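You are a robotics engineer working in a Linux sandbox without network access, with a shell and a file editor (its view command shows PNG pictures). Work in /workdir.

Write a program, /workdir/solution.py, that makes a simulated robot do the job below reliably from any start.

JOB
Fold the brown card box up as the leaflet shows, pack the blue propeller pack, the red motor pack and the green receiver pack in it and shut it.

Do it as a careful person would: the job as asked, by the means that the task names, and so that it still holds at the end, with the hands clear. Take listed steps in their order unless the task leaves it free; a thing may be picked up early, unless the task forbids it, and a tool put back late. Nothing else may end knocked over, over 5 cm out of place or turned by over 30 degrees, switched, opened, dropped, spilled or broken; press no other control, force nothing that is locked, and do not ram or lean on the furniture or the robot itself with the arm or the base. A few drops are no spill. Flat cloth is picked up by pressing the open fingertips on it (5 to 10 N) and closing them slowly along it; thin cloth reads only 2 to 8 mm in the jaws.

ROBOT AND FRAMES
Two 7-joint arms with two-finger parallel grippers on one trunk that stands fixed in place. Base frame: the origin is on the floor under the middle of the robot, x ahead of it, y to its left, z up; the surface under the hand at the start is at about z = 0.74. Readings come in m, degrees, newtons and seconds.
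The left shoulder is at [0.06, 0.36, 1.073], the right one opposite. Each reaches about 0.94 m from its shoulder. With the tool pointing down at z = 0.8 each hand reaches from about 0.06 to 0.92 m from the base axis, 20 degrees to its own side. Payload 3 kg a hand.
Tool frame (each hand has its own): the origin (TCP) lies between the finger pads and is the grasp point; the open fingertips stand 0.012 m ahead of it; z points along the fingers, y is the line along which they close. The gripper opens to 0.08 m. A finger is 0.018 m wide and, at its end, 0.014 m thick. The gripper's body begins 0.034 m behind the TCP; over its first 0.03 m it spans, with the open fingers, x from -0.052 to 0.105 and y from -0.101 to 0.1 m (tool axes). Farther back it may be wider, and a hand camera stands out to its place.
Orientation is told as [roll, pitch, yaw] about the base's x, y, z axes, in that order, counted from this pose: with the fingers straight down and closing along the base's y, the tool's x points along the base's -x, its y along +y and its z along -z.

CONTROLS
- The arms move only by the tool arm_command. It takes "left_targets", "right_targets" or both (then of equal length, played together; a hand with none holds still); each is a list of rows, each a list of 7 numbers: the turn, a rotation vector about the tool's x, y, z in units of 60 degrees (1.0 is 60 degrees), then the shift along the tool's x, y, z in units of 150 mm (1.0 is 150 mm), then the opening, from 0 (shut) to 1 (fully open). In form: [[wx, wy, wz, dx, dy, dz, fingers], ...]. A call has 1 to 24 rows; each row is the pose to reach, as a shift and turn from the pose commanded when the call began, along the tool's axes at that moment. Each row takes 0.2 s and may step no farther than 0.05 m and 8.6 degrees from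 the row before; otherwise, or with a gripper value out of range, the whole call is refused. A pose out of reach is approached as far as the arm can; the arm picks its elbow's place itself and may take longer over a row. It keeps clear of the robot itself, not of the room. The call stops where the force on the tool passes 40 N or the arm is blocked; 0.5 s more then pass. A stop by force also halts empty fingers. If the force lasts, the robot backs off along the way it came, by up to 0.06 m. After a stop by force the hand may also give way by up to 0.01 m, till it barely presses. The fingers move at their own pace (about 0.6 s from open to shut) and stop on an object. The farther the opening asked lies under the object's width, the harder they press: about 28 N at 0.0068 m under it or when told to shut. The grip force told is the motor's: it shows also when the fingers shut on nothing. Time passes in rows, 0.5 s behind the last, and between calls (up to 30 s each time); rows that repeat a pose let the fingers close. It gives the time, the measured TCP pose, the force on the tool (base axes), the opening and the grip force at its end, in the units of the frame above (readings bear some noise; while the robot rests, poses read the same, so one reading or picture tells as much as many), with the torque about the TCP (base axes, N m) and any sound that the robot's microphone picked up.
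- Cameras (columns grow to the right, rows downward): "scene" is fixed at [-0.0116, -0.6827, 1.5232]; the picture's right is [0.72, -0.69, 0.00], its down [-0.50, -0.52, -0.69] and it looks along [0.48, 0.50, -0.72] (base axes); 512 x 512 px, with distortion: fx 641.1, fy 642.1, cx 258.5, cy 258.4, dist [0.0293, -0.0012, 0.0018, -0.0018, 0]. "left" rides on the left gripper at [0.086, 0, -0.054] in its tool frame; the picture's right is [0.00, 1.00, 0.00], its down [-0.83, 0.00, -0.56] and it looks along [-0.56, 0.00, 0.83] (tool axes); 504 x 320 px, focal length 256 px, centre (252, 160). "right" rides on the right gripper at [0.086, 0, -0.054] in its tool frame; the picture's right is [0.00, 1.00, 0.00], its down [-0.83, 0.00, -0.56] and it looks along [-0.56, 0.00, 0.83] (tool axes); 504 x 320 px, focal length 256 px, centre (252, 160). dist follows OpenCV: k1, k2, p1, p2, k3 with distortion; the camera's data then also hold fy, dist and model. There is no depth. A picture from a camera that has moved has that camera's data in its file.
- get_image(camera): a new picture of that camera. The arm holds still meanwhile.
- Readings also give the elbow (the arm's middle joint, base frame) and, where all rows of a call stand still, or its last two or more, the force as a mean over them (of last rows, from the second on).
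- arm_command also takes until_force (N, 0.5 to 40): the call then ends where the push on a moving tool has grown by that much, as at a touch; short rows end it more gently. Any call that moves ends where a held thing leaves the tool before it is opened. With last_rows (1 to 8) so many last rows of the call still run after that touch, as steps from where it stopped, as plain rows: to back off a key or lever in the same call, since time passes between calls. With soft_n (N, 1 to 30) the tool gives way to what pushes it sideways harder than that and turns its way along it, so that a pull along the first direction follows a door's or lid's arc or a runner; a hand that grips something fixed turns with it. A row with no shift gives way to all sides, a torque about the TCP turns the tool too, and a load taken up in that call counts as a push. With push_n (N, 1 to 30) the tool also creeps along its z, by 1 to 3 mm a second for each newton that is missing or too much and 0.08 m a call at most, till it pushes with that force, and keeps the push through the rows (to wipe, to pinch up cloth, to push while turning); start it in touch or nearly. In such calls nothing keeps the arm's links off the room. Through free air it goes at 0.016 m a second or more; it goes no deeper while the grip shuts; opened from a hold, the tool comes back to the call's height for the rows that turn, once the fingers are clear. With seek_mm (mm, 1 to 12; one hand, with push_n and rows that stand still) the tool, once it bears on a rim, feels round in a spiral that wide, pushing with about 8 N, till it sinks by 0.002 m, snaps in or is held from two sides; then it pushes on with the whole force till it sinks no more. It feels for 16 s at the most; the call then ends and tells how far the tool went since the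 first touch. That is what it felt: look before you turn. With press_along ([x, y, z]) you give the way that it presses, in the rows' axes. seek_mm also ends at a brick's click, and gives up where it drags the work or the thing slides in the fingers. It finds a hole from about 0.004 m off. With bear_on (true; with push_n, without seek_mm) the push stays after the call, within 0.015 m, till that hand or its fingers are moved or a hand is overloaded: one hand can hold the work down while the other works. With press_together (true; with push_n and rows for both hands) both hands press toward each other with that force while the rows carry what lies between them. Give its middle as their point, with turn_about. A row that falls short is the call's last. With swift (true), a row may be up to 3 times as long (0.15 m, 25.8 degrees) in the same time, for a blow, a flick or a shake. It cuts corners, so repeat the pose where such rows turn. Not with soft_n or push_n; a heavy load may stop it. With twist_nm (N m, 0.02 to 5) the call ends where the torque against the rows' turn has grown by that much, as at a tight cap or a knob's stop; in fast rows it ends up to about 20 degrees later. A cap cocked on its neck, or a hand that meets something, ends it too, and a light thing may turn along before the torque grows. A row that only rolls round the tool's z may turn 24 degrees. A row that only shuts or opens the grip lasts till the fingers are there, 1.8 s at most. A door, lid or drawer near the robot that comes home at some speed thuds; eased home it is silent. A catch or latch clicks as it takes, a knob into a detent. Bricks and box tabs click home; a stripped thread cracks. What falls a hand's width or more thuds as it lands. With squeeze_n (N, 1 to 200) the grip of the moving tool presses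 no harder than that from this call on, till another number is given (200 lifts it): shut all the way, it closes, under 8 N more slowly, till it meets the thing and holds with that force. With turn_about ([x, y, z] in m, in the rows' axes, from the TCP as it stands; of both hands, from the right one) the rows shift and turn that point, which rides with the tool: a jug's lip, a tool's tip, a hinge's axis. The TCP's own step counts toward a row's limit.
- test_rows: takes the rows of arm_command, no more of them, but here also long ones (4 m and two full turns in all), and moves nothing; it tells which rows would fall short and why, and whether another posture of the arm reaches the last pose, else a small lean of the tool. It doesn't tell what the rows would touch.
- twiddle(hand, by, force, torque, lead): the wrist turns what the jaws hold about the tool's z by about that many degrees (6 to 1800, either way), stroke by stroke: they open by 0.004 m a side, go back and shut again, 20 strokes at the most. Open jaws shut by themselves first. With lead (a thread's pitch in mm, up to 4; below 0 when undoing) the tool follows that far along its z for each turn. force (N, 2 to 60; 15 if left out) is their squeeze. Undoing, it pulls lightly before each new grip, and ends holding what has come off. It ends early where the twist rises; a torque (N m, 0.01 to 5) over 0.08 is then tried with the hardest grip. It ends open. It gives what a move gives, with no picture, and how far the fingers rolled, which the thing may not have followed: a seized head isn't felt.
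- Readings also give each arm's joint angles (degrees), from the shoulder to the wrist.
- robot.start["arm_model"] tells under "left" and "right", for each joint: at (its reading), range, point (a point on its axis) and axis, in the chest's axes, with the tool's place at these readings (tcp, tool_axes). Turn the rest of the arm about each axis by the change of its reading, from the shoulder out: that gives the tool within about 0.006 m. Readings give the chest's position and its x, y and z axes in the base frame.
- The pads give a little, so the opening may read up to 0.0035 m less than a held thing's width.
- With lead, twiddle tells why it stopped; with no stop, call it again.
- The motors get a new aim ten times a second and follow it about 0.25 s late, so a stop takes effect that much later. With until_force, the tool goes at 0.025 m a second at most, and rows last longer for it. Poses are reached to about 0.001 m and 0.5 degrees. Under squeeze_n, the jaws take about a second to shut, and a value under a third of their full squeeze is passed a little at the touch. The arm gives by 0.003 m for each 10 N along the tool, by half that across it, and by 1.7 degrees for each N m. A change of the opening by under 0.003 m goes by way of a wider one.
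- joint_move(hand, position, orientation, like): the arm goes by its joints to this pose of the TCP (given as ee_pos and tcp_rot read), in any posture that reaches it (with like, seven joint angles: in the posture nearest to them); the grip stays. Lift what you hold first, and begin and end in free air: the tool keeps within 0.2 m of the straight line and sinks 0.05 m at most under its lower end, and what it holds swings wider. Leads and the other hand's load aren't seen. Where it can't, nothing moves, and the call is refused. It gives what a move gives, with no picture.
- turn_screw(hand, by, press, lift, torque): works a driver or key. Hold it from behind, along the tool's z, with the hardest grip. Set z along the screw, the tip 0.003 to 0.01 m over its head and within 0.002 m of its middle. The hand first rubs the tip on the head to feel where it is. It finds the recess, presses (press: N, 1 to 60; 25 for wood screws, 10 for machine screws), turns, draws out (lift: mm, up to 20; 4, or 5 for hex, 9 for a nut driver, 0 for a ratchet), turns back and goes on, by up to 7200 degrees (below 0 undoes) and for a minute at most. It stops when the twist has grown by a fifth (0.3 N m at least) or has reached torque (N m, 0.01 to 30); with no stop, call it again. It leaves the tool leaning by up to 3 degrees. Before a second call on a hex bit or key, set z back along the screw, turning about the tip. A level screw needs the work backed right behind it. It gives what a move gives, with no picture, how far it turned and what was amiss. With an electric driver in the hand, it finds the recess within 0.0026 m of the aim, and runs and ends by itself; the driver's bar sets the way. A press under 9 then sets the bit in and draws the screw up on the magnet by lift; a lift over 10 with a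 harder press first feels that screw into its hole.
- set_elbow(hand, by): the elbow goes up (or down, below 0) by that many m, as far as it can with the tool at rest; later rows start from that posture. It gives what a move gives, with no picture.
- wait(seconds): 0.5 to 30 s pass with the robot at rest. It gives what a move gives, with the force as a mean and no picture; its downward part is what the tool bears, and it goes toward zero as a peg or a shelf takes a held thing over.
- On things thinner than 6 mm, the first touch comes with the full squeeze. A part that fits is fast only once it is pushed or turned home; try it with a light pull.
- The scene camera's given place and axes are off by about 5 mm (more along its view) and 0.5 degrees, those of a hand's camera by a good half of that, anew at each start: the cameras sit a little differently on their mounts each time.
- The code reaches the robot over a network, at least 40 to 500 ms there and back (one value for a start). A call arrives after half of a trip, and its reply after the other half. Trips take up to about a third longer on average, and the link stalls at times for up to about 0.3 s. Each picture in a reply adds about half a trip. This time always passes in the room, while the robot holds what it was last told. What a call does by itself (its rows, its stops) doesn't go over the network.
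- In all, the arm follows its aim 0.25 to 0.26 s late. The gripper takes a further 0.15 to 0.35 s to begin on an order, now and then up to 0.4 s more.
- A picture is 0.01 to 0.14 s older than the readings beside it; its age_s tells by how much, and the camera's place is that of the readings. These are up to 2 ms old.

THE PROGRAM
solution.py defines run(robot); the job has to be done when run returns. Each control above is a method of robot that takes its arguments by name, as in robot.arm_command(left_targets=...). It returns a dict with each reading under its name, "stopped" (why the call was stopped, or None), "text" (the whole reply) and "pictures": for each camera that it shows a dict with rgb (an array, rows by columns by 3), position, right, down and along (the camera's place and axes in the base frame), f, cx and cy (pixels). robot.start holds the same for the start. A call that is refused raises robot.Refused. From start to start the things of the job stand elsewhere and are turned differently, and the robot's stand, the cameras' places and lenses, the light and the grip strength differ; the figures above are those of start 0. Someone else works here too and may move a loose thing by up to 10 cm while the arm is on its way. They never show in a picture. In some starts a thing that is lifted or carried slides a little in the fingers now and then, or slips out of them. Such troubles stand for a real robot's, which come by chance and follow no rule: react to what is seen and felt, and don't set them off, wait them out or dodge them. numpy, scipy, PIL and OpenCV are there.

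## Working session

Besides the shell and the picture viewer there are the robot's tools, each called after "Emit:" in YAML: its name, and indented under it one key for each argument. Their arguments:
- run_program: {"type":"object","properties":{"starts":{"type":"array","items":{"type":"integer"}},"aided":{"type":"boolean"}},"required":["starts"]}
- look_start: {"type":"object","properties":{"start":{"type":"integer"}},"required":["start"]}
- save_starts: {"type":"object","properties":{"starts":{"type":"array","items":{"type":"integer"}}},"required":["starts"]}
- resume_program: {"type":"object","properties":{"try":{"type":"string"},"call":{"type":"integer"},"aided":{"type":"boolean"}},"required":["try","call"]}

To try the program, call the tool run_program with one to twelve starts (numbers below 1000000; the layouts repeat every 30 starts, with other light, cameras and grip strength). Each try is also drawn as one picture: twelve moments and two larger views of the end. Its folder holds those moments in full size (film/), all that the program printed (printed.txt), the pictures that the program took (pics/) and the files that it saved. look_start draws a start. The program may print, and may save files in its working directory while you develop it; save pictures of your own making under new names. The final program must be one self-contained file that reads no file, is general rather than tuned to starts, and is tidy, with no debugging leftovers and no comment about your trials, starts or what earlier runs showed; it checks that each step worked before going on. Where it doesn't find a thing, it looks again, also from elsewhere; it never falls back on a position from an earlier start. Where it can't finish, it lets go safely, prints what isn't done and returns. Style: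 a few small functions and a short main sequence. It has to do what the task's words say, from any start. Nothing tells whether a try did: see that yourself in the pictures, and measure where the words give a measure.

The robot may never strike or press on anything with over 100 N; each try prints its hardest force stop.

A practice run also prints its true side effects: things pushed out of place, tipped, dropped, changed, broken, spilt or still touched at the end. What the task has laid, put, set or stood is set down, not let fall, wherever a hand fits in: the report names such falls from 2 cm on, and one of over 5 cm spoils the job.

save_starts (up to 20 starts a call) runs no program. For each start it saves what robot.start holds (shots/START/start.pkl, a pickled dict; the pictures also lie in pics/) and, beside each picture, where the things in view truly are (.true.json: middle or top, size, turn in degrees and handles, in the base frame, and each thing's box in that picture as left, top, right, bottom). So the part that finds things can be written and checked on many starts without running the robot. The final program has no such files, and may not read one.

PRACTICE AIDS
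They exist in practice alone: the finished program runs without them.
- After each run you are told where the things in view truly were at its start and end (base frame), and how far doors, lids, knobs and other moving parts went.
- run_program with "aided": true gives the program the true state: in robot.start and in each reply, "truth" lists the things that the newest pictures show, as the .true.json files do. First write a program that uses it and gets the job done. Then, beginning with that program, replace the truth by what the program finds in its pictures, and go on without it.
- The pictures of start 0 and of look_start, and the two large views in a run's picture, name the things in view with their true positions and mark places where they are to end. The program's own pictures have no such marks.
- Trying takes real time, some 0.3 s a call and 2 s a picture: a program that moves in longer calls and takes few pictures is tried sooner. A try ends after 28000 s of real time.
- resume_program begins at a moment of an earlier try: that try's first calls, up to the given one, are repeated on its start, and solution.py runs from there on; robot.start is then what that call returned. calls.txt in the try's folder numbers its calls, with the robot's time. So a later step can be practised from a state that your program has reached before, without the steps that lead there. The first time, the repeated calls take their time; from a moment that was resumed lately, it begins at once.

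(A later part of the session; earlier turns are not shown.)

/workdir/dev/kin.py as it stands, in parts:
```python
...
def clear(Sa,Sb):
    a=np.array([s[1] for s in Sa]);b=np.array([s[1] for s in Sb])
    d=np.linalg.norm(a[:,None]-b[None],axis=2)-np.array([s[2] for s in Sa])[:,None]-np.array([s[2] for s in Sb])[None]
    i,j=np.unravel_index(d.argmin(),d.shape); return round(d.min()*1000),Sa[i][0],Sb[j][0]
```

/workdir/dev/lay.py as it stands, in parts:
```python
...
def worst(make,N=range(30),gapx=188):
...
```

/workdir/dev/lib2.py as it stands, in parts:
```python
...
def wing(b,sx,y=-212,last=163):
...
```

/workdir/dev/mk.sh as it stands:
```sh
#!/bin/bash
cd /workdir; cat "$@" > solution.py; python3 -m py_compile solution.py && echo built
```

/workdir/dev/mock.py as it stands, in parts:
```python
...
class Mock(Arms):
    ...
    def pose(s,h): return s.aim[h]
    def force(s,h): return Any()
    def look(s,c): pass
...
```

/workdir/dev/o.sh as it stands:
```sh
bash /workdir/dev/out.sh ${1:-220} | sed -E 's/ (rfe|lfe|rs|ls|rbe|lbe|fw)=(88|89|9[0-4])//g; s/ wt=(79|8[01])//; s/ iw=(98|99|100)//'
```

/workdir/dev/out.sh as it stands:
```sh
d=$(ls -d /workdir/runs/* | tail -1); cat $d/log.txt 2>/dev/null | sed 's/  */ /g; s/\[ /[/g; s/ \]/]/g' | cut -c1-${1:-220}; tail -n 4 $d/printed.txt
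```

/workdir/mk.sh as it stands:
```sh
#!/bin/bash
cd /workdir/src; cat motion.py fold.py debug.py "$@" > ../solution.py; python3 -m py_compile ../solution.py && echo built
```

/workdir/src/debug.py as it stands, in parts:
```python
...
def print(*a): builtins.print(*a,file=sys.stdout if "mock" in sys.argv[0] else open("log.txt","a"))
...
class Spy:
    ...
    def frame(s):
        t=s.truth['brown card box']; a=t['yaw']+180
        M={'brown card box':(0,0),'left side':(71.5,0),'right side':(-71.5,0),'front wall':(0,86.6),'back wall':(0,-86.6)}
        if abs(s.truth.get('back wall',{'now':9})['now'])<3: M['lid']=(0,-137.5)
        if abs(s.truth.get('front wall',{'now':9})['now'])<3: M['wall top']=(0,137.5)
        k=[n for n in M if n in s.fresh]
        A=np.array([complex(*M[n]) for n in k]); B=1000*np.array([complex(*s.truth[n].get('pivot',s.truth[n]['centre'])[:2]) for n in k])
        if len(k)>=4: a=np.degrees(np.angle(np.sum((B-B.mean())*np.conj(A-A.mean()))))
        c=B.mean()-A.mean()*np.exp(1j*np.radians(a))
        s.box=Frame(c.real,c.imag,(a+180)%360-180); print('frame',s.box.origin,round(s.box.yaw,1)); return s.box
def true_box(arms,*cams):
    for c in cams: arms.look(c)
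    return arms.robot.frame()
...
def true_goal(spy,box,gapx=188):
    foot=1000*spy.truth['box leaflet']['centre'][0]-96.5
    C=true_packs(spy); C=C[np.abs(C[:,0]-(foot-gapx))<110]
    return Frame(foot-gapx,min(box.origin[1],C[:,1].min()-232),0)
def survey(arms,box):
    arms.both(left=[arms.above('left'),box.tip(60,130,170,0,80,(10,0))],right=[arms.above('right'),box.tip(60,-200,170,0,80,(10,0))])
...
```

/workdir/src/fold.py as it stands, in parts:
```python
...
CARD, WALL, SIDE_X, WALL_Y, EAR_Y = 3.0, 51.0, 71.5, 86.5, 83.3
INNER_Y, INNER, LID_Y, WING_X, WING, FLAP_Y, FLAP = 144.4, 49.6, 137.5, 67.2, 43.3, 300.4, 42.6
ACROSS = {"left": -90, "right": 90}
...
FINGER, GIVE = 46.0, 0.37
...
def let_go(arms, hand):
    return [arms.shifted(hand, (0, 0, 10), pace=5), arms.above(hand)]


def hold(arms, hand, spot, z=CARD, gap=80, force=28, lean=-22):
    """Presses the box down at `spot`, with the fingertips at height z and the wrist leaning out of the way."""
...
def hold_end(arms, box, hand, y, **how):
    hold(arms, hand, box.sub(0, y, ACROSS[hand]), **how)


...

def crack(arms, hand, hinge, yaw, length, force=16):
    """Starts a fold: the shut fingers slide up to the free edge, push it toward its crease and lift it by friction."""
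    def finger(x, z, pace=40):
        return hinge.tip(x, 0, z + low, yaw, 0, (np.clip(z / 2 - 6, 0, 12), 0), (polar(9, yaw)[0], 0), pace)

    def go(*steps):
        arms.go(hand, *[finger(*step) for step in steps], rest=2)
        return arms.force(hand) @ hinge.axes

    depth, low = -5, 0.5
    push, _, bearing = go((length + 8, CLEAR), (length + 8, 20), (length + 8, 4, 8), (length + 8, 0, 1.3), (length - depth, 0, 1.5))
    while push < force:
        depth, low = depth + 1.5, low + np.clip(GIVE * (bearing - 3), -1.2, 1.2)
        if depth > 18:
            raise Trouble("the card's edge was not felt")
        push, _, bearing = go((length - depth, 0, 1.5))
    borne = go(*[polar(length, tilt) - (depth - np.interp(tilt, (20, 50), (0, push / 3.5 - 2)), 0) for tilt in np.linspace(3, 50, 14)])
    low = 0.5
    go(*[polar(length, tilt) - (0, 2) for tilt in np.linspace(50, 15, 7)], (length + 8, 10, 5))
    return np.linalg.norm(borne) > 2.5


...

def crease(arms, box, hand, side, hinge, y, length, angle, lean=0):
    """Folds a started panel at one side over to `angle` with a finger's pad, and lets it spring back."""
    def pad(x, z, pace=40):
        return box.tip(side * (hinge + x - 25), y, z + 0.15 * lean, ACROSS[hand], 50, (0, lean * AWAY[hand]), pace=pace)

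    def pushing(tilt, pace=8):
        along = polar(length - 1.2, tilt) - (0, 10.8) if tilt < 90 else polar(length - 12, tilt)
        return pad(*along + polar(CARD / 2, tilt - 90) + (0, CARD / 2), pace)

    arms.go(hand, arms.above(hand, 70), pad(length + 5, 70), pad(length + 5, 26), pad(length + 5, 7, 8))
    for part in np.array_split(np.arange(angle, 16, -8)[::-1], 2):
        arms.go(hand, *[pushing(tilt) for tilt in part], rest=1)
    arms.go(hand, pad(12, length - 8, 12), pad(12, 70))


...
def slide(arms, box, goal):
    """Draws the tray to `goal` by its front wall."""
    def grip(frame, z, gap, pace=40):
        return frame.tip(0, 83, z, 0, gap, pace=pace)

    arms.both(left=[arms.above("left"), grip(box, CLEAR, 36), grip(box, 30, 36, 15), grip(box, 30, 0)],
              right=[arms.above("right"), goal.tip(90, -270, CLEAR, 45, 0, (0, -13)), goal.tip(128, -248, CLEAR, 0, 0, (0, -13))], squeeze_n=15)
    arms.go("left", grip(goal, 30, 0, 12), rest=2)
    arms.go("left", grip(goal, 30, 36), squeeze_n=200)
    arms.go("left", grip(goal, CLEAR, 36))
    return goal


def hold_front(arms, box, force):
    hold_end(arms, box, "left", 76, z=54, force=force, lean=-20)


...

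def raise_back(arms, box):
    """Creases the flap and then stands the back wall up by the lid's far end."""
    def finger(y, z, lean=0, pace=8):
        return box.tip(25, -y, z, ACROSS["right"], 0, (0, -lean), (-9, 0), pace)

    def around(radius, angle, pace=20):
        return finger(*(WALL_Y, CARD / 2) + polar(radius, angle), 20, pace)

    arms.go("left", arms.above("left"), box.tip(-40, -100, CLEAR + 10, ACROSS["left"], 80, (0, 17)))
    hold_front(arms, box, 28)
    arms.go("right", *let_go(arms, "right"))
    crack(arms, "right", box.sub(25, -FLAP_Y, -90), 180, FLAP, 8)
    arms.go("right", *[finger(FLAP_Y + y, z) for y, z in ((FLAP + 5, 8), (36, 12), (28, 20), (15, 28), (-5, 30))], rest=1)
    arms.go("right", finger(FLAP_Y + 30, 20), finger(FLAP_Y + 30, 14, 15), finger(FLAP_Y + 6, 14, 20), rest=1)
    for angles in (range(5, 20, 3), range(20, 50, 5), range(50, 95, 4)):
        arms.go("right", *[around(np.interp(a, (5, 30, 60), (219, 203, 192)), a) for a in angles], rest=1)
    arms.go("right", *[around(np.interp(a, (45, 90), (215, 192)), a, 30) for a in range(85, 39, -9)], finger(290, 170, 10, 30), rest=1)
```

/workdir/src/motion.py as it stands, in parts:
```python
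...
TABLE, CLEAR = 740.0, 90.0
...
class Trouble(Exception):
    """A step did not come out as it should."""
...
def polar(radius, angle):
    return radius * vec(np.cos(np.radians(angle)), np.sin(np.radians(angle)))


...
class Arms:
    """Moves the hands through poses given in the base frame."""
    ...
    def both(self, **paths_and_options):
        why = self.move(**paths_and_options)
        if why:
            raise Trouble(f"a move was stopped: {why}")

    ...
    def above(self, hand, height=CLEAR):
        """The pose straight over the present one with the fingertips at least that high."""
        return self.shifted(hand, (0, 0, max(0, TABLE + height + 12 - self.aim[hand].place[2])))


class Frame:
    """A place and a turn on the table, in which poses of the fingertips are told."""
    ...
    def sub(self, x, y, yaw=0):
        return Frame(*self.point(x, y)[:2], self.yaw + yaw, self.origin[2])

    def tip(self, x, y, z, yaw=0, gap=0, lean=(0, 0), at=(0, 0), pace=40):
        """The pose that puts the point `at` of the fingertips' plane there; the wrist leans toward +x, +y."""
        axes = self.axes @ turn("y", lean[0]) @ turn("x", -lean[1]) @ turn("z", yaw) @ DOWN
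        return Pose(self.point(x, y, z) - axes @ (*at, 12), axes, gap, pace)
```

Emit:
resume_program:
  try: "074_start5"
  call: 132
  aided: true

```text
start 5: the program crashed; ended at 378 s after 22 calls; force stops 1, the hardest at 40 N; side effects: spares box roll is still touched; picture: runs/075_start5/film.png
truly, at the start (base frame, m): brown card box middle [0.473, -0.14, 0.741], turned 179.0 degrees; blue propeller pack middle [0.391, 0.129, 0.749], turned -26.0 degrees; brown card box inside top [0.473, -0.141, 0.743], turned 179.0 degrees; red motor pack middle [0.551, 0.09, 0.75], turned -56.0 degrees; green receiver pack middle [0.579, 0.172, 0.748], turned -29.0 degrees; box leaflet middle [0.699, -0.17, 0.873], turned -90.0 degrees; brown card box left side middle [0.57, -0.14, 0.741], turned to -0.0 degrees (shut 90.0, open 0.0); brown card box left back ear middle [0.569, -0.252, 0.741], turned to 0.0 degrees (shut 90.0, open 0.0); brown card box back wall middle [0.472, -0.252, 0.741], turned to -0.0 degrees (shut 90.0, open 0.0); brown card box left front ear middle [0.571, -0.028, 0.741], turned to -0.0 degrees (shut 90.0, open 0.0); brown card box left lid wing middle [0.558, -0.363, 0.741], turned to 0.0 degrees (shut 90.0, open 0.0); brown card box front wall middle [0.474, -0.027, 0.741], turned to -0.0 degrees (shut 90.0, open 0.0); brown card box lid middle [0.471, -0.359, 0.741], turned to 0.0 degrees (shut 90.0, open 0.0); brown card box right side middle [0.376, -0.139, 0.741], turned to -0.0 degrees (shut 90.0, open 0.0); brown card box right back ear middle [0.375, -0.25, 0.741], turned to 0.0 degrees (shut 90.0, open 0.0); brown card box wall top middle [0.474, 0.002, 0.741], turned to -0.0 degrees (shut 90.0,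 open 0.0)
truly, at the end (base frame, m): brown card box middle [0.429, -0.042, 0.742], turned 179.0 degrees; blue propeller pack middle [0.391, 0.129, 0.749], turned -26.0 degrees; red motor pack middle [0.551, 0.09, 0.75], turned -56.0 degrees; green receiver pack middle [0.579, 0.172, 0.748], turned -29.0 degrees; brown card box wall top middle [0.431, 0.041, 0.793], turned to 85.1 degrees (shut 90.0, open 0.0); brown card box front wall middle [0.431, 0.045, 0.767], turned to 89.5 degrees (shut 90.0, open 0.0); brown card box lid flap middle [0.421, -0.364, 0.742], turned to -0.0 degrees (shut 90.0, open 0.0); brown card box right side middle [0.358, -0.04, 0.767], turned to 91.2 degrees (shut 90.0, open 0.0); brown card box left lid wing middle [0.491, -0.266, 0.761], turned to 90.4 degrees (shut 90.0, open 0.0); brown card box lid middle [0.424, -0.261, 0.742], turned to 0.1 degrees (shut 90.0, open 0.0); brown card box right lid wing middle [0.357, -0.263, 0.761], turned to 90.5 degrees (shut 90.0, open 0.0); box leaflet middle [0.699, -0.17, 0.873], turned -90.0 degrees
truly, parts that move: brown card box left side turns from 90 (shut) to 0 (open) degrees: -0 at the start, -0 to 90.6 on the way, 90.5 at the end; brown card box left back ear turns from 90 (shut) to 0 (open) degrees: 0 at the start, 0 to 93.3 on the way, 93.2 at the end; brown card box back wall turns from 90 (shut) to 0 (open) degrees: -0 at the start, -0.1 to 0.4 on the way, -0.1 at the end; brown card box left front ear turns from 90 (shut) to 0 (open) degrees: -0 at the start, -0 to -0 on the way, -0 at the end; brown card box left lid wing turns from 90 (shut) to 0 (open) degrees: 0 at the start, 0 to 172 on the way, 90.4 at the end; brown card box front wall turns from 90 (shut) to 0 (open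) degrees: -0 at the start, -0 to 90.5 on the way, 89.5 at the end; brown card box lid turns from 90 (shut) to 0 (open) degrees: 0 at the start, -0.6 to 0.1 on the way, 0.1 at the end; brown card box right side turns from 90 (shut) to 0 (open) degrees: -0 at the start, -0 to 91.5 on the way, 91.2 at the end
Traceback (most recent call last):
  File "solution.py", line 454, in run
    raise_back(arms,box)
    ~~~~~~~~~~^^^^^^^^^^
  File "solution.py", line 369, in raise_back
    crack(arms, "right", box.sub(25, -FLAP_Y, -90), 180, FLAP, 8)
    ~~~~~^^^^^^^^^^^^^^^^^^^^^^^^^^^^^^^^^^^^^^^^^^^^^^^^^^^^^^^^
  File "solution.py", line 200, in crack
    push, _, bearing = go((length + 8, CLEAR), (length + 8, 20), (length + 8, 4, 8), (length + 8, 0, 1.3), (length - depth, 0, 1.5))
                       ~~^^^^^^^^^^^^^^^^^^^^^^^^^^^^^^^^^^^^^^^^^^^^^^^^^^^^^^^^^^^^^^^^^^^^^^^^^^^^^^^^^^^^^^^^^^^^^^^^^^^^^^^^^^^
  File "solution.py", line 196, in go
    arms.go(hand, *[finger(*step) for step in steps], rest=2)
    ~~~~~~~^^^^^^^^^^^^^^^^^^^^^^^^^^^^^^^^^^^^^^^^^^^^^^^^^^
  File "solution.py", line 107, in go
    self.both(**{hand: poses}, **options)
    ~~~~~~~~~^^^^^^^^^^^^^^^^^^^^^^^^^^^^
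  File "solution.py", line 104, in both
    raise Trouble(f"a move was stopped: {why}")
<run_path>.Trouble: a move was stopped: stopped in row 14 (right hand): the force on the tool passed its limit at 40 N (the readings are from after the stop); the commanded pose is now the measured one
```

```bash
cd /workdir; bash dev/o.sh
```

```text
[1] true_box:424 look left llw=20 rlw=25
[2] true_box:424 look right llw=20
frame [425.2 -41.6 740.] -0.5
[3] hold:163 L[0.4 -81.6 50.3] g79.4/0 F[-1 2 15] b[0 0 0]-0 llw=20 
[4] hold:166 L[0.7 -81.9 50.] g78.8/0 F[-1 0 21] b[0 0 0]-0 llw=20 
[5] hold:166 L[0.9 -82. 49.8] g78.4/0 F[-1 2 25] b[0 0 0]-0 llw=20 
[6] hold:166 L[0.9 -82.6 49.5] g78.5/0 F[-2 3 30] b[0 0 0]-0 llw=20 
[7] crease:231 lF[-3 3 30] R[91.3 -254.5 10.4] g50.2/0 F[0 0 0] b[0 0 0]-0 llw=20 
[8] crease:233 lF[-1 0 28] R[42.2 -256. 35.9] g50.7/1 F[4 -1 2] b[1 0 0]-0 llw=89 rlw=25 
[9] crease:233 lF[-1 1 28] R[12. -254.8 8.8] g50.0/0 F[0 -2 5] b[1 0 0]-0 llw=172 rlw=25 
[10] crease:234 lF[-1 0 27] R[54.8 -254.2 70.9] g50.0/0 F[0 0 0] b[1 0 0]-0 llw=90 rlw=25 
[11] hold:163 lF[0 0 26] R[0.2 -329.8 5.9] g69.8/0 F[-8 2 29] b[1 0 0]-0 llw=90 rlw=25 
[12] run:451 L[-92.9 -161.5 92.4] g50.0/0 F[0 -1 1] rF[-7 3 30] b[1 0 0]-0 llw=90 rlw=25 
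[13] crease:231 L[-88.2 -212.6 6.9] g50.0/0 F[1 0 1] rF[-8 2 30] b[1 0 0]-0 llw=90 rlw=25 
[14] crease:233 L[-42.5 -214.4 35.1] g50.5/2 F[-3 0 0] rF[-5 2 29] b[4 0 0]-0 llw=90 rlw=91 
[15] crease:233 L[-11.1 -215.9 9.5] g50.0/0 F[-2 -1 4] rF[-5 2 29] b[4 0 0]-0 llw=90 rlw=172 
[16] crease:234 L[-54.6 -216. 72.6] g50.1/0 F[0 -1 0] rF[-5 3 27] b[4 0 0]-0 llw=90 rlw=90 
[17] true_box:424 look right llw=90 rlw=90
[18] true_box:424 look left llw=90 rlw=90
frame [429.1 -42.4 740.] -1.3
[19] raise_back:366 L[-38.9 -100.6 99.5] g79.9/0 F[0 0 -1] rF[-5 1 28] b[0 0 0]0 llw=90 rlw=90 
[20] hold:163 L[0.1 74.5 57.5] g79.9/0 F[-2 0 28] rF[-3 1 28] b[0 0 0]0 llw=90 rlw=90 
[21] raise_back:368 lF[-4 1 30] R[2.1 -329. 90.9] g69.7/0 F[1 1 0] b[0 0 0]0 llw=90 rlw=90 
[22] crack:200 lF[-3 0 28] R[26.1 -356.8 0.4] g10.0/0 F[-2 0 3] b[0 0 0]0 llw=90 wt=85 iw=94 rlw=90 ['stops so far: 1, the hardest at 40 N', 'stopped in row 14 (right hand): the force on the too
    ~~~~~~~~~^^^^^^^^^^^^^^^^^^^^^^^^^^^^
  File "solution.py", line 104, in both
    raise Trouble(f"a move was stopped: {why}")
<run_path>.Trouble: a move was stopped: stopped in row 14 (right hand): the force on the tool passed its limit at 40 N (the readings are from after the stop); the commanded pose is now the measured one
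```

```bash
cd /workdir; python3 - <<'E'
s=open('src/fold.py').read()
s=s.replace('np.clip(z / 2 - 6, 0, 12)','np.clip(z / 2 - 4, -2, 12)')
s=s.replace('''0, 0, (0, -13))], squeeze_n=15)
    arms.go("left", grip(goal, 30, 0, 12), rest=2)''','''0, 0, (0, -13))])
    arms.go("left", grip(box, 30, 0), squeeze_n=15)
    arms.go("left", grip(goal, 30, 0, 12), rest=2)''').replace("grip(box, 30, 36, 15), grip(box, 30, 0)],","grip(box, 30, 36, 15)],")
open('src/fold.py','w').write(s)
E
cat > src/t4.py <<'E'
def run(robot):
    arms=Arms(Spy(robot))
    box = true_box(arms, "right","left")
    arms.go('right',*let_go(arms,'right'),squeeze_n=200)
    raise_back(arms,box)
    arms.look('left'); arms.look('right'); arms.look('scene')
E
./mk.sh t4.py
```

```text
built
```

Emit:
resume_program:
  try: "075_start5"
  call: 148
  aided: true

```text
start 5: the program crashed; ended at 392 s after 14 calls; force stops 1, the hardest at 40 N; side effects: none; picture: runs/076_start5/film.png
truly, at the start (base frame, m): brown card box middle [0.473, -0.14, 0.741], turned 179.0 degrees; blue propeller pack middle [0.391, 0.129, 0.749], turned -26.0 degrees; brown card box inside top [0.473, -0.141, 0.743], turned 179.0 degrees; red motor pack middle [0.551, 0.09, 0.75], turned -56.0 degrees; green receiver pack middle [0.579, 0.172, 0.748], turned -29.0 degrees; box leaflet middle [0.699, -0.17, 0.873], turned -90.0 degrees; brown card box left side middle [0.57, -0.14, 0.741], turned to -0.0 degrees (shut 90.0, open 0.0); brown card box left back ear middle [0.569, -0.252, 0.741], turned to 0.0 degrees (shut 90.0, open 0.0); brown card box back wall middle [0.472, -0.252, 0.741], turned to -0.0 degrees (shut 90.0, open 0.0); brown card box left front ear middle [0.571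, -0.028, 0.741], turned to -0.0 degrees (shut 90.0, open 0.0); brown card box left lid wing middle [0.558, -0.363, 0.741], turned to 0.0 degrees (shut 90.0, open 0.0); brown card box front wall middle [0.474, -0.027, 0.741], turned to -0.0 degrees (shut 90.0, open 0.0); brown card box lid middle [0.471, -0.359, 0.741], turned to 0.0 degrees (shut 90.0, open 0.0); brown card box right side middle [0.376, -0.139, 0.741], turned to -0.0 degrees (shut 90.0, open 0.0); brown card box right back ear middle [0.375, -0.25, 0.741], turned to 0.0 degrees (shut 90.0, open 0.0); brown card box wall top middle [0.474, 0.002, 0.741], turned to -0.0 degrees (shut 90.0, open 0.0)
truly, at the end (base frame, m): brown card box middle [0.43, -0.033, 0.742], turned 179.0 degrees; blue propeller pack middle [0.391, 0.129, 0.749], turned -26.0 degrees; brown card box inside top [0.43, -0.035, 0.743], turned 179.0 degrees; red motor pack middle [0.551, 0.09, 0.75], turned -56.0 degrees; green receiver pack middle [0.579, 0.172, 0.748], turned -29.0 degrees; brown card box wall top middle [0.432, 0.051, 0.792], turned to 94.0 degrees (shut 90.0, open 0.0); brown card box front wall middle [0.432, 0.054, 0.767], turned to 89.5 degrees (shut 90.0, open 0.0); brown card box lid flap middle [0.422, -0.354, 0.742], turned to -0.1 degrees (shut 90.0, open 0.0); brown card box right side middle [0.359, -0.031, 0.767], turned to 91.2 degrees (shut 90.0, open 0.0); brown card box left lid wing middle [0.491, -0.257, 0.761], turned to 90.5 degrees (shut 90.0, open 0.0); brown card box lid middle [0.424, -0.252, 0.742], turned to 0.1 degrees (shut 90.0, open 0.0); brown card box right lid wing middle [0.357, -0.254, 0.761], turned to 90.4 degrees (shut 90.0, open 0.0); box leaflet middle [0.699, -0.17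, 0.873], turned -90.0 degrees
truly, parts that move: brown card box left side turns from 90 (shut) to 0 (open) degrees: -0 at the start, -0 to 90.6 on the way, 90.5 at the end; brown card box left back ear turns from 90 (shut) to 0 (open) degrees: 0 at the start, 0 to 93.3 on the way, 93.1 at the end; brown card box back wall turns from 90 (shut) to 0 (open) degrees: -0 at the start, -0 to 0.4 on the way, -0 at the end; brown card box left front ear turns from 90 (shut) to 0 (open) degrees: -0 at the start, -0 to -0 on the way, -0 at the end; brown card box left lid wing turns from 90 (shut) to 0 (open) degrees: 0 at the start, 0 to 172 on the way, 90.5 at the end; brown card box front wall turns from 90 (shut) to 0 (open) degrees: -0 at the start, -0 to 90.5 on the way, 89.5 at the end; brown card box lid turns from 90 (shut) to 0 (open) degrees: 0 at the start, -0.4 to 0.1 on the way, 0.1 at the end; brown card box right side turns from 90 (shut) to 0 (open) degrees: -0 at the start, -0 to 91.5 on the way, 91.2 at the end
Traceback (most recent call last):
  File "solution.py", line 450, in run
    raise_back(arms,box)
    ~~~~~~~~~~^^^^^^^^^^
  File "solution.py", line 370, in raise_back
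    crack(arms, "right", box.sub(25, -FLAP_Y, -90), 180, FLAP, 8)
    ~~~~~^^^^^^^^^^^^^^^^^^^^^^^^^^^^^^^^^^^^^^^^^^^^^^^^^^^^^^^^
  File "solution.py", line 206, in crack
    borne = go(*[polar(length, tilt) - (depth - np.interp(tilt, (20, 50), (0, push / 3.5 - 2)), 0) for tilt in np.linspace(3, 50, 14)])
  File "solution.py", line 196, in go
    arms.go(hand, *[finger(*step) for step in steps], rest=2)
    ~~~~~~~^^^^^^^^^^^^^^^^^^^^^^^^^^^^^^^^^^^^^^^^^^^^^^^^^^
  File "solution.py", line 107, in go
    self.both(**{hand: poses}, **options)
    ~~~~~~~~~^^^^^^^^^^^^^^^^^^^^^^^^^^^^
  File "solution.py", line 104, in both
    raise Trouble(f"a move was stopped: {why}")
<run_path>.Trouble: a move was stopped: stopped in row 14 (left hand): the force on the tool passed its limit at 40 N (the readings are from after the stop); the commanded pose is now the measured one
```

```bash
cd /workdir; bash dev/o.sh
```

```text
[1] true_box:425 look right rlw=90 llw=90
[2] true_box:425 look left rlw=90 llw=90
frame [429.4 -42.2 740.] -1.5
[3] run:449 R[2. -329.1 81.4] g70.0/0 F[0 0 0] b[0 0 0]0 rlw=90 llw=90 
[4] raise_back:367 L[-38.9 -101.1 99.1] g80.0/0 F[-1 1 1] b[0 0 0]0 rlw=90 llw=90 
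[5] hold:163 L[2.1 75. 57.4] g79.8/0 F[-3 1 28] b[0 -1 0]0 rlw=90 llw=90 
[6] raise_back:369 lF[-3 1 29] R[1.3 -329. 91.1] g70.0/0 F[0 1 0] b[0 -1 0]0 rlw=90 llw=90 
[7] crack:200 lF[-3 1 29] R[25.3 -357.9 1.5] g0.0/26 F[0 0 0] b[0 -1 0]0 rlw=90 llw=90 
[8] crack:205 lF[-3 1 29] R[26. -355.5 0.5] g0.0/27 F[0 0 1] b[0 -1 0]-1 rlw=90 llw=90 
[9] crack:205 lF[-3 1 29] R[25.5 -355. 0.5] g0.0/26 F[1 -2 3] b[0 -1 0]-1 rlw=90 llw=90 
[10] crack:205 lF[-3 1 28] R[25.8 -353.6 0.5] g0.0/26 F[-2 -2 3] b[0 -1 0]-1 rlw=90 llw=90 
[11] crack:205 lF[-3 1 29] R[25.8 -352.9 0.3] g0.0/27 F[0 -5 3] b[0 -1 0]-1 rlw=90 llw=90 
[12] crack:205 lF[-3 1 29] R[25.9 -352.8 0.4] g0.0/26 F[-1 -8 3] b[0 -1 0]-1 rlw=90 llw=90 
[13] crack:205 lF[-3 1 28] R[26. -352.6 0.4] g0.0/27 F[0 -10 3] b[0 -1 0]-1 rlw=90 llw=90 
[14] crack:206 R[27.1 -344.5 27.6] g0.0/26 F[-1 0 0] b[0 9 0]0 rlw=90 llw=90 wt=94 iw=85 ['stops so far: 1, the hardest at 40 N', 'stopped in row 14 (left hand): the force on the tool pass
    ~~~~~~~~~^^^^^^^^^^^^^^^^^^^^^^^^^^^^
  File "solution.py", line 104, in both
    raise Trouble(f"a move was stopped: {why}")
<run_path>.Trouble: a move was stopped: stopped in row 14 (left hand): the force on the tool passed its limit at 40 N (the readings are from after the stop); the commanded pose is now the measured one
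```

```bash
cd /workdir; cat > dev/s3.py <<'E'
from lay import *
N=[2,5,7,10,11,15,23,24,3]
for y0,lam in ((-218,17),(-218,20),(-216,22)):
  for xl,xr,lx in ((0,25,0),(-5,30,0),(0,-25,0),(0,0,0)):
    for yl in (-90,-75):
      print(y0,lam,xl,xr,yl,worst(lambda b:(lambda b:dict(left=b.sub(xl,y0,yl).tip(0,0,6,0,80,(-lam,0)),right=b.tip(xr,-352,0.5,90,0,(0,2))))(b.sub(0,100)),N))
E
cd dev; export OMP_NUM_THREADS=1; python3 s3.py
```

```text
-218 17 0 25 -90  jl 18@15 leaf 79@2 jr 10@7 arms -23@15:l6-l5
-218 17 0 25 -75  jl 19@15 leaf 79@2 jr 10@7 arms -26@15:l6-l5
-218 17 -5 30 -90  jl 19@15 leaf 75@2 jr 10@10 arms -23@15:l6-l5
-218 17 -5 30 -75  jl 20@15 leaf 75@2 jr 10@10 arms -24@15:l6-l5
-218 17 0 -25 -90  jl 18@15 leaf 100@2 jr 2@10 arms -13@15:l6-l5
-218 17 0 -25 -75  jl 19@15 leaf 108@2 jr 2@10 arms -23@15:l6-l5
-218 17 0 0 -90  jl 18@15 leaf 100@2 jr 6@7 arms -19@15:l6-l5
-218 17 0 0 -75  jl 19@15 leaf 101@2 jr 6@7 arms -26@15:l6-l5
-218 20 0 25 -90  jl 20@15 leaf 79@2 jr 10@7 arms -12@15:l6-l5
-218 20 0 25 -75  jl 21@15 leaf 79@2 jr 10@7 arms -15@15:l6-l5
-218 20 -5 30 -90  jl 21@15 leaf 75@2 jr 10@10 arms -12@15:l6-l5
-218 20 -5 30 -75  jl 21@15 leaf 75@2 jr 10@10 arms -13@15:l6-l5
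-218 20 0 -25 -90  jl 20@15 leaf 99@2 jr 2@10 arms -3@15:l6-l5
-218 20 0 -25 -75  jl 21@15 leaf 109@2 jr 2@10 arms -14@15:l6-l5
-218 20 0 0 -90  jl 20@15 leaf 99@2 jr 6@7 arms -9@15:l6-l5
-218 20 0 0 -75  jl 21@15 leaf 101@2 jr 6@7 arms -16@15:l6-l5
-216 22 0 25 -90  jl 22@15 leaf 79@2 jr 10@7 arms -3@15:l6-l5
-216 22 0 25 -75  jl 22@15 leaf 79@2 jr 10@7 arms -6@15:l6-l5
-216 22 -5 30 -90  jl 22@15 leaf 75@2 jr 10@10 arms -3@15:l6-l5
-216 22 -5 30 -75  jl 23@15 leaf 75@2 jr 10@10 arms -4@15:l6-l5
-216 22 0 -25 -90  jl 22@15 leaf 98@2 jr 2@10 arms 5@15:l6-l5
-216 22 0 -25 -75  jl 22@15 leaf 109@2 jr 2@10 arms -6@15:l6-l5
-216 22 0 0 -90  jl 22@15 leaf 98@2 jr 6@7 arms 0@15:l6-l5
-216 22 0 0 -75  jl 22@15 leaf 101@2 jr 6@7 arms -8@15:l6-l5
```

```bash
cd /workdir; python3 - <<'E'
s=open('src/fold.py').read()
a=s.index('def crack(arms'); b=s.index('def crease')
s=s[:a]+'''def lift_edge(arms, hand, hinge, finger, length, force):
    """Slides a fingertip up to a flat panel's free edge, pushes it toward its crease and lifts it by friction.

    `finger` makes a pose of the tip's distance from the crease and its height.
    """
    def go(*steps):
        poses = [finger(x, z)._replace(pace=pace) for x, z, pace in steps]
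        arms.go(hand, *[pose._replace(place=pose.place + (0, 0, low)) for pose in poses], rest=2)
        return arms.force(hand) @ hinge.axes

    depth, low = -5, 0.5
    push, _, bearing = go((length + 8, CLEAR, 40), (length + 8, 20, 40), (length + 8, 4, 8), (length + 8, 0.5, 1.3))
    while push < force:
        depth, low = depth + 1.5, low + np.clip(GIVE * (bearing - 2.5), -1.2, 1.2)
        if depth > 18:
            raise Trouble("the card's edge was not felt")
        push, _, bearing = go((length - depth, 0, 1.5))
    go(*[(*polar(length, tilt) - (depth - np.interp(tilt, (20, 50), (0, push / 3.5 - 2)), 0), 40) for tilt in np.linspace(3, 50, 14)])


def crack(arms, hand, hinge, yaw, length, force=16):
    """Starts a fold with the side of the shut fingers and lets it spring back."""
    def finger(x, z):
        return hinge.tip(x, 0, z, yaw, 0, (np.clip(z / 2 - 4, -2, 12), 0), (polar(9, yaw)[0], 0), 6)

    lift_edge(arms, hand, hinge, finger, length, force)
    arms.go(hand, *[finger(*polar(length, tilt) - (0, 2)) for tilt in np.linspace(50, 15, 7)], finger(length + 8, 10))


def crack_both(arms, box, x, y, length):
    """Starts two opposite folds in turn, while the other hand pins the card in line with the push."""
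    hold(arms, "left", box.sub(-35, y + 25), force=30, lean=-20)
    crack(arms, "right", box.sub(x, y - 20), 0, length)
    arms.both(left=[*let_go(arms, "left"), box.tip(-x - length - 8, y + 20, CLEAR)], right=[arms.above("right")])
    hold(arms, "right", box.sub(35, y - 25), force=30, lean=25)
    crack(arms, "left", box.sub(-x, y + 20, 180), 180, length)
    arms.both(left=[arms.above("left")], right=let_go(arms, "right"))


'''+s[b:]
a=s.index('def raise_back')
s=s[:a]+'''def fold_flap(arms, box):
    """Creases the flap with one finger's pad, while the other finger keeps the lid from rising with it."""
    def finger(x, z, tilt=1.0):
        return hinge.tip(x, 0, z, 90, 80, (-tilt * np.degrees(np.arcsin((min(z, 32) - 4) / 94)) * (z < 60), 0), (0, -40), 5)

    hinge = box.sub(10, -FLAP_Y, -90)
    arms.go("left", arms.above("left"), box.tip(-40, -100, CLEAR + 10, ACROSS["left"], 80, (0, 17)))
    hold_front(arms, box, 24)
    arms.go("right", *let_go(arms, "right"))
    lift_edge(arms, "right", hinge, finger, FLAP, 12)
    arms.go("right", finger(15, 31, 0.5), finger(-5, 30, 0), rest=2)
    arms.go("right", finger(35, 28, 0))


def raise_back(arms, box):
    """Stands the back wall up by the lid's far end and lets it spring back."""
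    def finger(y, z, lean=0, pace=20):
        return box.tip(10, -y, z, 0, 80, (0, -lean), (0, -40), pace)

    def around(angle, along, across):
        return finger(*(WALL_Y, CARD / 2) + polar(along, angle) + polar(across, angle + 90), np.interp(angle, (0, 20, 60, 90), (10, 25, 25, 0)))

    arms.go("right", finger(FLAP_Y + 35, 16, 10, 8), finger(FLAP_Y + 20, 16, 10, 8))
    for angles in (range(0, 20, 3), range(20, 50, 5), range(50, 75, 4), range(78, 100, 4)):
        arms.go("right", *[around(a, np.interp(a, (0, 40, 70), (221, 215, 200)), np.interp(a, (0, 20, 60), (15, 15, 0))) for a in angles], rest=1)
    arms.go("right", *[around(a, np.interp(a, (40, 70), (235, 200)), 0)._replace(pace=30) for a in range(90, 29, -10)], rest=1)
'''
open('src/fold.py','w').write(s)
E
cat > src/t4.py <<'E'
def run(robot):
    arms=Arms(Spy(robot))
    box = true_box(arms, "right","left")
    arms.go('right',*let_go(arms,'right'),squeeze_n=200)
    fold_flap(arms,box); arms.look('right')
    raise_back(arms,box)
    arms.look('left'); arms.look('right'); arms.look('scene')
def dry(arms):
    box=true_goal(arms,arms.box); survey(arms,box); box=Frame(box.origin[0],box.origin[1]+100,0); arms.box=box
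    arms.both(left=[box.tip(-50,-215,90,-90,50,(0,17))],right=[box.tip(0,-330,90,90,26,(0,-22))]); arms.log.clear()
    fold_flap(arms,box); raise_back(arms,box)
E
./mk.sh t4.py; export OMP_NUM_THREADS=1; python3 dev/mock.py t4.py 2 5 7 10 11 15 23 24
```

```text
built
rows 156 calls 15
fold_flap                          arms 96@2:l6-l6 joint 3@10:r4 BAD[10] leaf 141@2:rhand shelf 168@15:rl5 table 56@2:r
fold_flap/hold_front               arms 173@11:l5-l6 joint 18@23:l4 leaf 121@2:lhand shelf 190@2:ll7 table 61@2:l
fold_flap/lift_edge                arms 143@15:plug-l5 joint 1@7:r4 BAD[7, 10, 23] leaf 145@2:rhand shelf 174@15:rl5 table 35@2:r
raise_back                         arms -47@23:l6-hand BAD[23, 2, 11, 5, 7, 10, 15, 24] joint 3@10:r4 BAD[10] leaf 156@2:rplug shelf 168@15:rl5 table 51@2:r
```

Emit:
resume_program:
  try: "075_start5"
  call: 148
  aided: true

```text
start 5: the program ran to its end; ended at 420 s after 28 calls; force stops 0; side effects: spares box roll is still touched; picture: runs/077_start5/film.png
truly, at the start (base frame, m): brown card box middle [0.473, -0.14, 0.741], turned 179.0 degrees; blue propeller pack middle [0.391, 0.129, 0.749], turned -26.0 degrees; brown card box inside top [0.473, -0.141, 0.743], turned 179.0 degrees; red motor pack middle [0.551, 0.09, 0.75], turned -56.0 degrees; green receiver pack middle [0.579, 0.172, 0.748], turned -29.0 degrees; box leaflet middle [0.699, -0.17, 0.873], turned -90.0 degrees; brown card box left side middle [0.57, -0.14, 0.741], turned to -0.0 degrees (shut 90.0, open 0.0); brown card box left back ear middle [0.569, -0.252, 0.741], turned to 0.0 degrees (shut 90.0, open 0.0); brown card box back wall middle [0.472, -0.252, 0.741], turned to -0.0 degrees (shut 90.0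, open 0.0); brown card box left front ear middle [0.571, -0.028, 0.741], turned to -0.0 degrees (shut 90.0, open 0.0); brown card box left lid wing middle [0.558, -0.363, 0.741], turned to 0.0 degrees (shut 90.0, open 0.0); brown card box front wall middle [0.474, -0.027, 0.741], turned to -0.0 degrees (shut 90.0, open 0.0); brown card box lid middle [0.471, -0.359, 0.741], turned to 0.0 degrees (shut 90.0, open 0.0); brown card box right side middle [0.376, -0.139, 0.741], turned to -0.0 degrees (shut 90.0, open 0.0); brown card box right back ear middle [0.375, -0.25, 0.741], turned to 0.0 degrees (shut 90.0, open 0.0); brown card box wall top middle [0.474, 0.002, 0.741], turned to -0.0 degrees (shut 90.0, open 0.0)
truly, at the end (base frame, m): brown card box middle [0.43, -0.041, 0.741], turned 178.0 degrees; blue propeller pack middle [0.391, 0.129, 0.749], turned -26.0 degrees; brown card box inside top [0.43, -0.043, 0.743], turned 178.0 degrees; red motor pack middle [0.551, 0.09, 0.75], turned -56.0 degrees; green receiver pack middle [0.579, 0.172, 0.748], turned -29.0 degrees; brown card box wall top middle [0.432, 0.041, 0.793], turned to 79.1 degrees (shut 90.0, open 0.0); brown card box inner wall middle [0.432, 0.038, 0.768], turned to 99.9 degrees (shut 90.0, open 0.0); brown card box front wall middle [0.432, 0.045, 0.767], turned to 90.5 degrees (shut 90.0, open 0.0); brown card box left front ear middle [0.474, 0.04, 0.767], turned to 90.8 degrees (shut 90.0, open 0.0); brown card box left side middle [0.501, -0.043, 0.767], turned to 90.4 degrees (shut 90.0, open 0.0); brown card box right side middle [0.359, -0.039, 0.767], turned to 91.1 degrees (shut 90.0, open 0.0); brown card box left lid wing middle [0.49, -0.266, 0.761], turned to 90.4 degrees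 (shut 90.0, open 0.0); brown card box lid middle [0.424, -0.26, 0.741], turned to -0.0 degrees (shut 90.0, open 0.0); brown card box right lid wing middle [0.357, -0.262, 0.761], turned to 90.4 degrees (shut 90.0, open 0.0); brown card box lid flap middle [0.421, -0.363, 0.743], turned to 3.2 degrees (shut 90.0, open 0.0); brown card box left back ear middle [0.47, -0.124, 0.767], turned to 93.2 degrees (shut 90.0, open 0.0)
truly, parts that move: brown card box left side turns from 90 (shut) to 0 (open) degrees: -0 at the start, -0 to 90.6 on the way, 90.4 at the end; brown card box left back ear turns from 90 (shut) to 0 (open) degrees: 0 at the start, 0 to 93.2 on the way, 93.2 at the end; brown card box back wall turns from 90 (shut) to 0 (open) degrees: -0 at the start, -0 to -0 on the way, -0 at the end; brown card box left front ear turns from 90 (shut) to 0 (open) degrees: -0 at the start, -0 to 90.8 on the way, 90.8 at the end; brown card box left lid wing turns from 90 (shut) to 0 (open) degrees: 0 at the start, 0 to 90.5 on the way, 90.4 at the end; brown card box front wall turns from 90 (shut) to 0 (open) degrees: -0 at the start, -0 to 90.6 on the way, 90.5 at the end; brown card box lid turns from 90 (shut) to 0 (open) degrees: 0 at the start, 0 to 0 on the way, -0 at the end; brown card box right side turns from 90 (shut) to 0 (open) degrees: -0 at the start, -0 to 91.3 on the way, 91.1 at the end
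```

```bash
cd /workdir; bash dev/o.sh
```

```text
[1] true_box:441 look right rlw=90 llw=90
[2] true_box:441 look left rlw=90 llw=90
frame [429.4 -42.2 740.] -1.5
[3] run:465 R[2.4 -328.9 81.2] g69.9/0 F[0 0 0] b[0 0 0]0 rlw=90 llw=90 
[4] fold_flap:372 L[-39. -101. 99.1] g79.6/0 F[1 0 0] b[0 0 0]0 rlw=90 llw=90 
[5] hold:163 L[1.8 75.5 57.3] g80.0/0 F[-4 3 26] b[0 0 0]-1 rlw=90 llw=90 
[6] hold:166 L[1.9 75.5 57.4] g80.0/0 F[-2 1 23] b[0 0 0]-1 rlw=90 llw=90 
[7] fold_flap:374 lF[-2 2 24] R[2.1 -329.6 91.4] g69.9/0 F[0 -1 0] b[0 0 0]-1 rlw=90 llw=90 
[8] lift_edge:201 lF[-2 1 23] R[10.2 -312.2 3.2] g80.1/0 F[0 0 0] b[0 0 0]-1 rlw=90 llw=90 
[9] lift_edge:206 lF[-2 1 23] R[9.7 -307.5 2.9] g80.1/0 F[0 0 0] b[0 0 0]-1 rlw=90 llw=90 
[10] lift_edge:206 lF[-2 1 23] R[10.6 -306.4 2.2] g80.1/0 F[0 -2 4] b[0 0 0]-1 rlw=90 llw=90 
[11] lift_edge:206 lF[-2 0 23] R[10.8 -304.7 2.1] g80.1/0 F[-1 -4 5] b[0 0 0]-1 rlw=90 llw=90 
[12] lift_edge:206 lF[-2 1 23] R[10.7 -303.6 2.1] g80.1/0 F[-1 -4 3] b[0 0 0]-1 rlw=90 llw=90 
[13] lift_edge:206 lF[-1 1 23] R[10.8 -303.5 2.] g80.1/0 F[0 -7 2] b[0 0 0]-1 rlw=90 llw=90 
[14] lift_edge:206 lF[-1 1 23] R[10.9 -303.2 1.9] g80.1/0 F[0 -12 2] b[0 0 0]-1 rlw=90 llw=90 
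[15] lift_edge:206 lF[-2 3 23] R[10.8 -302.4 2.] g80.2/0 F[1 -14 2] b[0 0 0]-1 rlw=90 llw=90 
[16] lift_edge:207 lF[-1 4 24] R[10.2 -285.9 19.3] g80.1/0 F[0 0 0] b[1 2 0]-1 lf=3 rlw=90 llw=90 
[17] fold_flap:376 lF[-1 4 23] R[10.2 -255. 29.8] g80.1/0 F[0 0 0] b[1 1 0]-1 lf=3 rlw=90 llw=90 
[18] fold_flap:377 lF[-1 5 25] R[10.8 -295.2 26.8] g80.1/0 F[0 0 0] b[1 1 0]-1 lf=3 rlw=90 llw=90 
[19] run:466 look right lf=3 rlw=90 llw=90
[20] raise_back:388 lF[-1 3 23] R[10.4 -281. 21.3] g80.1/0 F[0 0 0] b[1 1 0]-1 lf=3 rlw=90 llw=90 
[21] raise_back:390 lF[-1 3 22] R[10.3 -253.1 98.6] g80.1/0 F[-1 0 0] b[1 1 0]-1 lf=3 rlw=90 llw=90 
[22] raise_back:390 lF[0 3 23] R[10.8 -197.7 171.1] g80.1/0 F[1 0 -1] b[1 1 0]-1 lf=3 rlw=90 llw=90 
[23] raise_back:390 lF[0 3 22] R[9.5 -101.3 203.] g80.1/0 F[0 0 0] b[1 1 0]-1 rlw=90 llw=90 
[24] raise_back:390 lF[-1 2 23] R[8.9 -17.2 201.6] g80.1/0 F[1 1 0] b[1 1 0]-1 rlw=90 llw=90 
[25] raise_back:391 lF[0 3 22] R[9.8 -254.3 135.9] g80.1/0 F[0 -1 0] b[1 1 0]-1 lf=3 rlw=90 llw=90 
[26] run:468 look left lf=3 rlw=90 llw=90
[27] run:468 look right lf=3 rlw=90 llw=90
[28] run:468 look scene lf=3 rlw=90 llw=90
```

```bash
cd /workdir; python3 - <<'E'
s=open('src/fold.py').read()
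a=s.index('def fold_flap')
s=s[:a]+'''def lid_point(wall, lid, along, across=0):
    """Where (y, z) a point of the lid is, with the back wall and the lid folded by these angles."""
    y, z = (WALL_Y, CARD / 2) + polar(WALL, wall) + polar(along, wall + lid) + polar(across, wall + lid + 90)
    return -y, z


def lift_lid(arms, box):
    """Lifts the lid off the table by its far wing."""
    def jaws(angle, gap, across=14, pace=15):
        return box.tip(WING_X, *lid_point(angle, 0, 125, across), ACROSS["right"], gap, (0, angle - 20), pace=pace)

    arms.go("left", arms.above("left"), box.tip(-40, -100, CLEAR + 10, ACROSS["left"], 80, (0, 17)))
    hold_front(arms, box, 16)
    arms.go("right", *let_go(arms, "right"), jaws(0, 40, CLEAR, 40), jaws(0, 40), rest=1)
    arms.go("right", jaws(0, 0), squeeze_n=12)
    arms.go("right", *[jaws(angle, 0) for angle in (*range(4, 53, 4), 44, 36, 28)], rest=1)
    arms.go("right", jaws(28, 30), squeeze_n=200)
    arms.go("right", jaws(28, 30, CLEAR, 30))


def raise_back(arms, box):
    """Takes the flap between the fingers, stands the back wall up by it and then creases it."""
    def fork(wall, lid, flap, gap=6, out=12, pace=15):
        y, z = polar(out, 180 - flap) + lid_point(wall, lid, LID)
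        return box.tip(0, y, z, 0, gap, (0, flap - 90), pace=pace)

    wall, lid = box.fold["back wall"], box.fold["lid"]
    arms.go("right", fork(wall, lid, 60, 60, 90, 40), fork(wall, lid, 60, 60), rest=1)
    arms.go("right", *[fork(wall, lid, 60, gap) for gap in (45, 30, 20, 12, 6)], rest=2)
    arms.go("right", *[fork(a, lid, max(60, a + lid)) for a in np.linspace(wall, 93, 16)], rest=2)
    arms.go("right", *[fork(a, 0, 90 + (93 - a) * 0.65) for a in np.linspace(88, 30, 12)], rest=2)
    arms.go("right", *[fork(a, 0, 110) for a in (35, 40, 45)], fork(45, 0, 100, 40), rest=2)
    arms.go("right", fork(45, 0, 100, 40, 70, 30))
'''
s=s.replace("INNER_Y, INNER, LID_Y, WING_X, WING, FLAP_Y, FLAP = 144.4, 49.6, 137.5, 67.2, 43.3, 300.4, 42.6","INNER_Y, INNER, LID, WING_X, WING, FLAP = 144.4, 49.6, 162.9, 67.2, 43.3, 42.6")
s=s.replace('''hold_end(arms, box, "left", 76, z=54, force=force, lean=-20)''','''hold_end(arms, box, "left", 76, z=54, force=force, lean=-30)''')
open('src/fold.py','w').write(s)
s=open('src/debug.py').read()
s=s.replace("print('frame',s.box.origin,round(s.box.yaw,1)); return s.box","s.box.fold={k:v['now'] for k,v in s.truth.items() if 'now' in v}; print('frame',s.box.origin,round(s.box.yaw,1)); return s.box")
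open('src/debug.py','w').write(s)
E
cat > src/t4.py <<'E'
def run(robot):
    arms=Arms(Spy(robot))
    box = true_box(arms, "right","left")
    arms.go('right',*let_go(arms,'right'),squeeze_n=200)
    lift_lid(arms,box); box=true_box(arms,'left','right')
    raise_back(arms,box)
    arms.look('left'); arms.look('right'); arms.look('scene')
def dry(arms):
    box=true_goal(arms,arms.box); survey(arms,box); box=Frame(box.origin[0],box.origin[1]+100,0); arms.box=box; box.fold={'back wall':22,'lid':3}
    arms.both(left=[box.tip(-50,-215,90,-90,50,(0,17))],right=[box.tip(0,-330,90,90,26,(0,-22))]); arms.log.clear()
    lift_lid(arms,box); raise_back(arms,box)
E
./mk.sh t4.py; export OMP_NUM_THREADS=1; python3 dev/mock.py t4.py 2 5 7 10 11 15 23 24
```

```text
built
rows 193 calls 20
lift_lid                           arms 76@2:l5-l7 joint 10@10:r4 leaf 46@2:rhand shelf 116@10:rl6 table 27@2:r
lift_lid/hold_front                arms 170@11:l5-l6 joint 10@23:l4 leaf 119@2:lhand shelf 181@2:ll5 table 45@2:l
raise_back                         arms -14@11:l6-hand BAD[11, 2] joint 0@10:r4 BAD[10, 7, 15] leaf 126@2:rhand shelf 122@2:rl7 table 86@2:r
```

Emit:
resume_program:
  try: "075_start5"
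  call: 148
  aided: true

```text
start 5: the program ran to its end; ended at 420 s after 24 calls; force stops 0; side effects: spares box roll is still touched; picture: runs/078_start5/film.png
truly, at the start (base frame, m): brown card box middle [0.473, -0.14, 0.741], turned 179.0 degrees; blue propeller pack middle [0.391, 0.129, 0.749], turned -26.0 degrees; brown card box inside top [0.473, -0.141, 0.743], turned 179.0 degrees; red motor pack middle [0.551, 0.09, 0.75], turned -56.0 degrees; green receiver pack middle [0.579, 0.172, 0.748], turned -29.0 degrees; box leaflet middle [0.699, -0.17, 0.873], turned -90.0 degrees; brown card box left side middle [0.57, -0.14, 0.741], turned to -0.0 degrees (shut 90.0, open 0.0); brown card box left back ear middle [0.569, -0.252, 0.741], turned to 0.0 degrees (shut 90.0, open 0.0); brown card box back wall middle [0.472, -0.252, 0.741], turned to -0.0 degrees (shut 90.0, open 0.0); brown card box left front ear middle [0.571, -0.028, 0.741], turned to -0.0 degrees (shut 90.0, open 0.0); brown card box left lid wing middle [0.558, -0.363, 0.741], turned to 0.0 degrees (shut 90.0, open 0.0); brown card box front wall middle [0.474, -0.027, 0.741], turned to -0.0 degrees (shut 90.0, open 0.0); brown card box lid middle [0.471, -0.359, 0.741], turned to 0.0 degrees (shut 90.0, open 0.0); brown card box right side middle [0.376, -0.139, 0.741], turned to -0.0 degrees (shut 90.0, open 0.0); brown card box right back ear middle [0.375, -0.25, 0.741], turned to 0.0 degrees (shut 90.0, open 0.0); brown card box wall top middle [0.474, 0.002, 0.741], turned to -0.0 degrees (shut 90.0, open 0.0)
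truly, at the end (base frame, m): brown card box middle [0.429, -0.044, 0.741], turned 178.0 degrees; blue propeller pack middle [0.391, 0.129, 0.749], turned -26.0 degrees; red motor pack middle [0.551, 0.09, 0.75], turned -56.0 degrees; green receiver pack middle [0.579, 0.172, 0.748], turned -29.0 degrees; brown card box wall top middle [0.432, 0.039, 0.793], turned to 78.7 degrees (shut 90.0, open 0.0); brown card box front wall middle [0.432, 0.043, 0.767], turned to 89.9 degrees (shut 90.0, open 0.0); brown card box right side middle [0.358, -0.042, 0.767], turned to 91.1 degrees (shut 90.0, open 0.0); brown card box left side middle [0.5, -0.046, 0.767], turned to 90.4 degrees (shut 90.0, open 0.0); brown card box left back ear middle [0.469, -0.127, 0.767], turned to 93.2 degrees (shut 90.0, open 0.0); brown card box right back ear middle [0.384, -0.124, 0.766], turned to 92.6 degrees (shut 90.0, open 0.0); brown card box back wall middle [0.426, -0.156, 0.744], turned to 5.5 degrees (shut 90.0, open 0.0); brown card box right lid wing middle [0.355, -0.263, 0.769], turned to 90.4 degrees (shut 90.0, open 0.0); brown card box left lid wing middle [0.489, -0.267, 0.769], turned to 90.1 degrees (shut 90.0, open 0.0); brown card box lid middle [0.422, -0.263, 0.749], turned to -3.5 degrees (shut 90.0, open 0.0); brown card box lid flap middle [0.419, -0.365, 0.753], turned to 0.1 degrees (shut 90.0, open 0.0); box leaflet middle [0.699, -0.17, 0.873], turned -90.0 degrees
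truly, parts that move: brown card box left side turns from 90 (shut) to 0 (open) degrees: -0 at the start, -0 to 90.6 on the way, 90.4 at the end; brown card box left back ear turns from 90 (shut) to 0 (open) degrees: 0 at the start, 0 to 93.2 on the way, 93.2 at the end; brown card box back wall turns from 90 (shut) to 0 (open) degrees: -0 at the start, -0.1 to 24 on the way, 5.5 at the end; brown card box left front ear turns from 90 (shut) to 0 (open) degrees: -0 at the start, -0 to -0 on the way, -0 at the end; brown card box left lid wing turns from 90 (shut) to 0 (open) degrees: 0 at the start, 0 to 90.5 on the way, 90.1 at the end; brown card box front wall turns from 90 (shut) to 0 (open) degrees: -0 at the start, -0 to 90.5 on the way, 89.9 at the end; brown card box lid turns from 90 (shut) to 0 (open) degrees: 0 at the start, -4.3 to 5.4 on the way, -3.5 at the end; brown card box right side turns from 90 (shut) to 0 (open) degrees: -0 at the start, -0 to 91.3 on the way, 91.1 at the end
```

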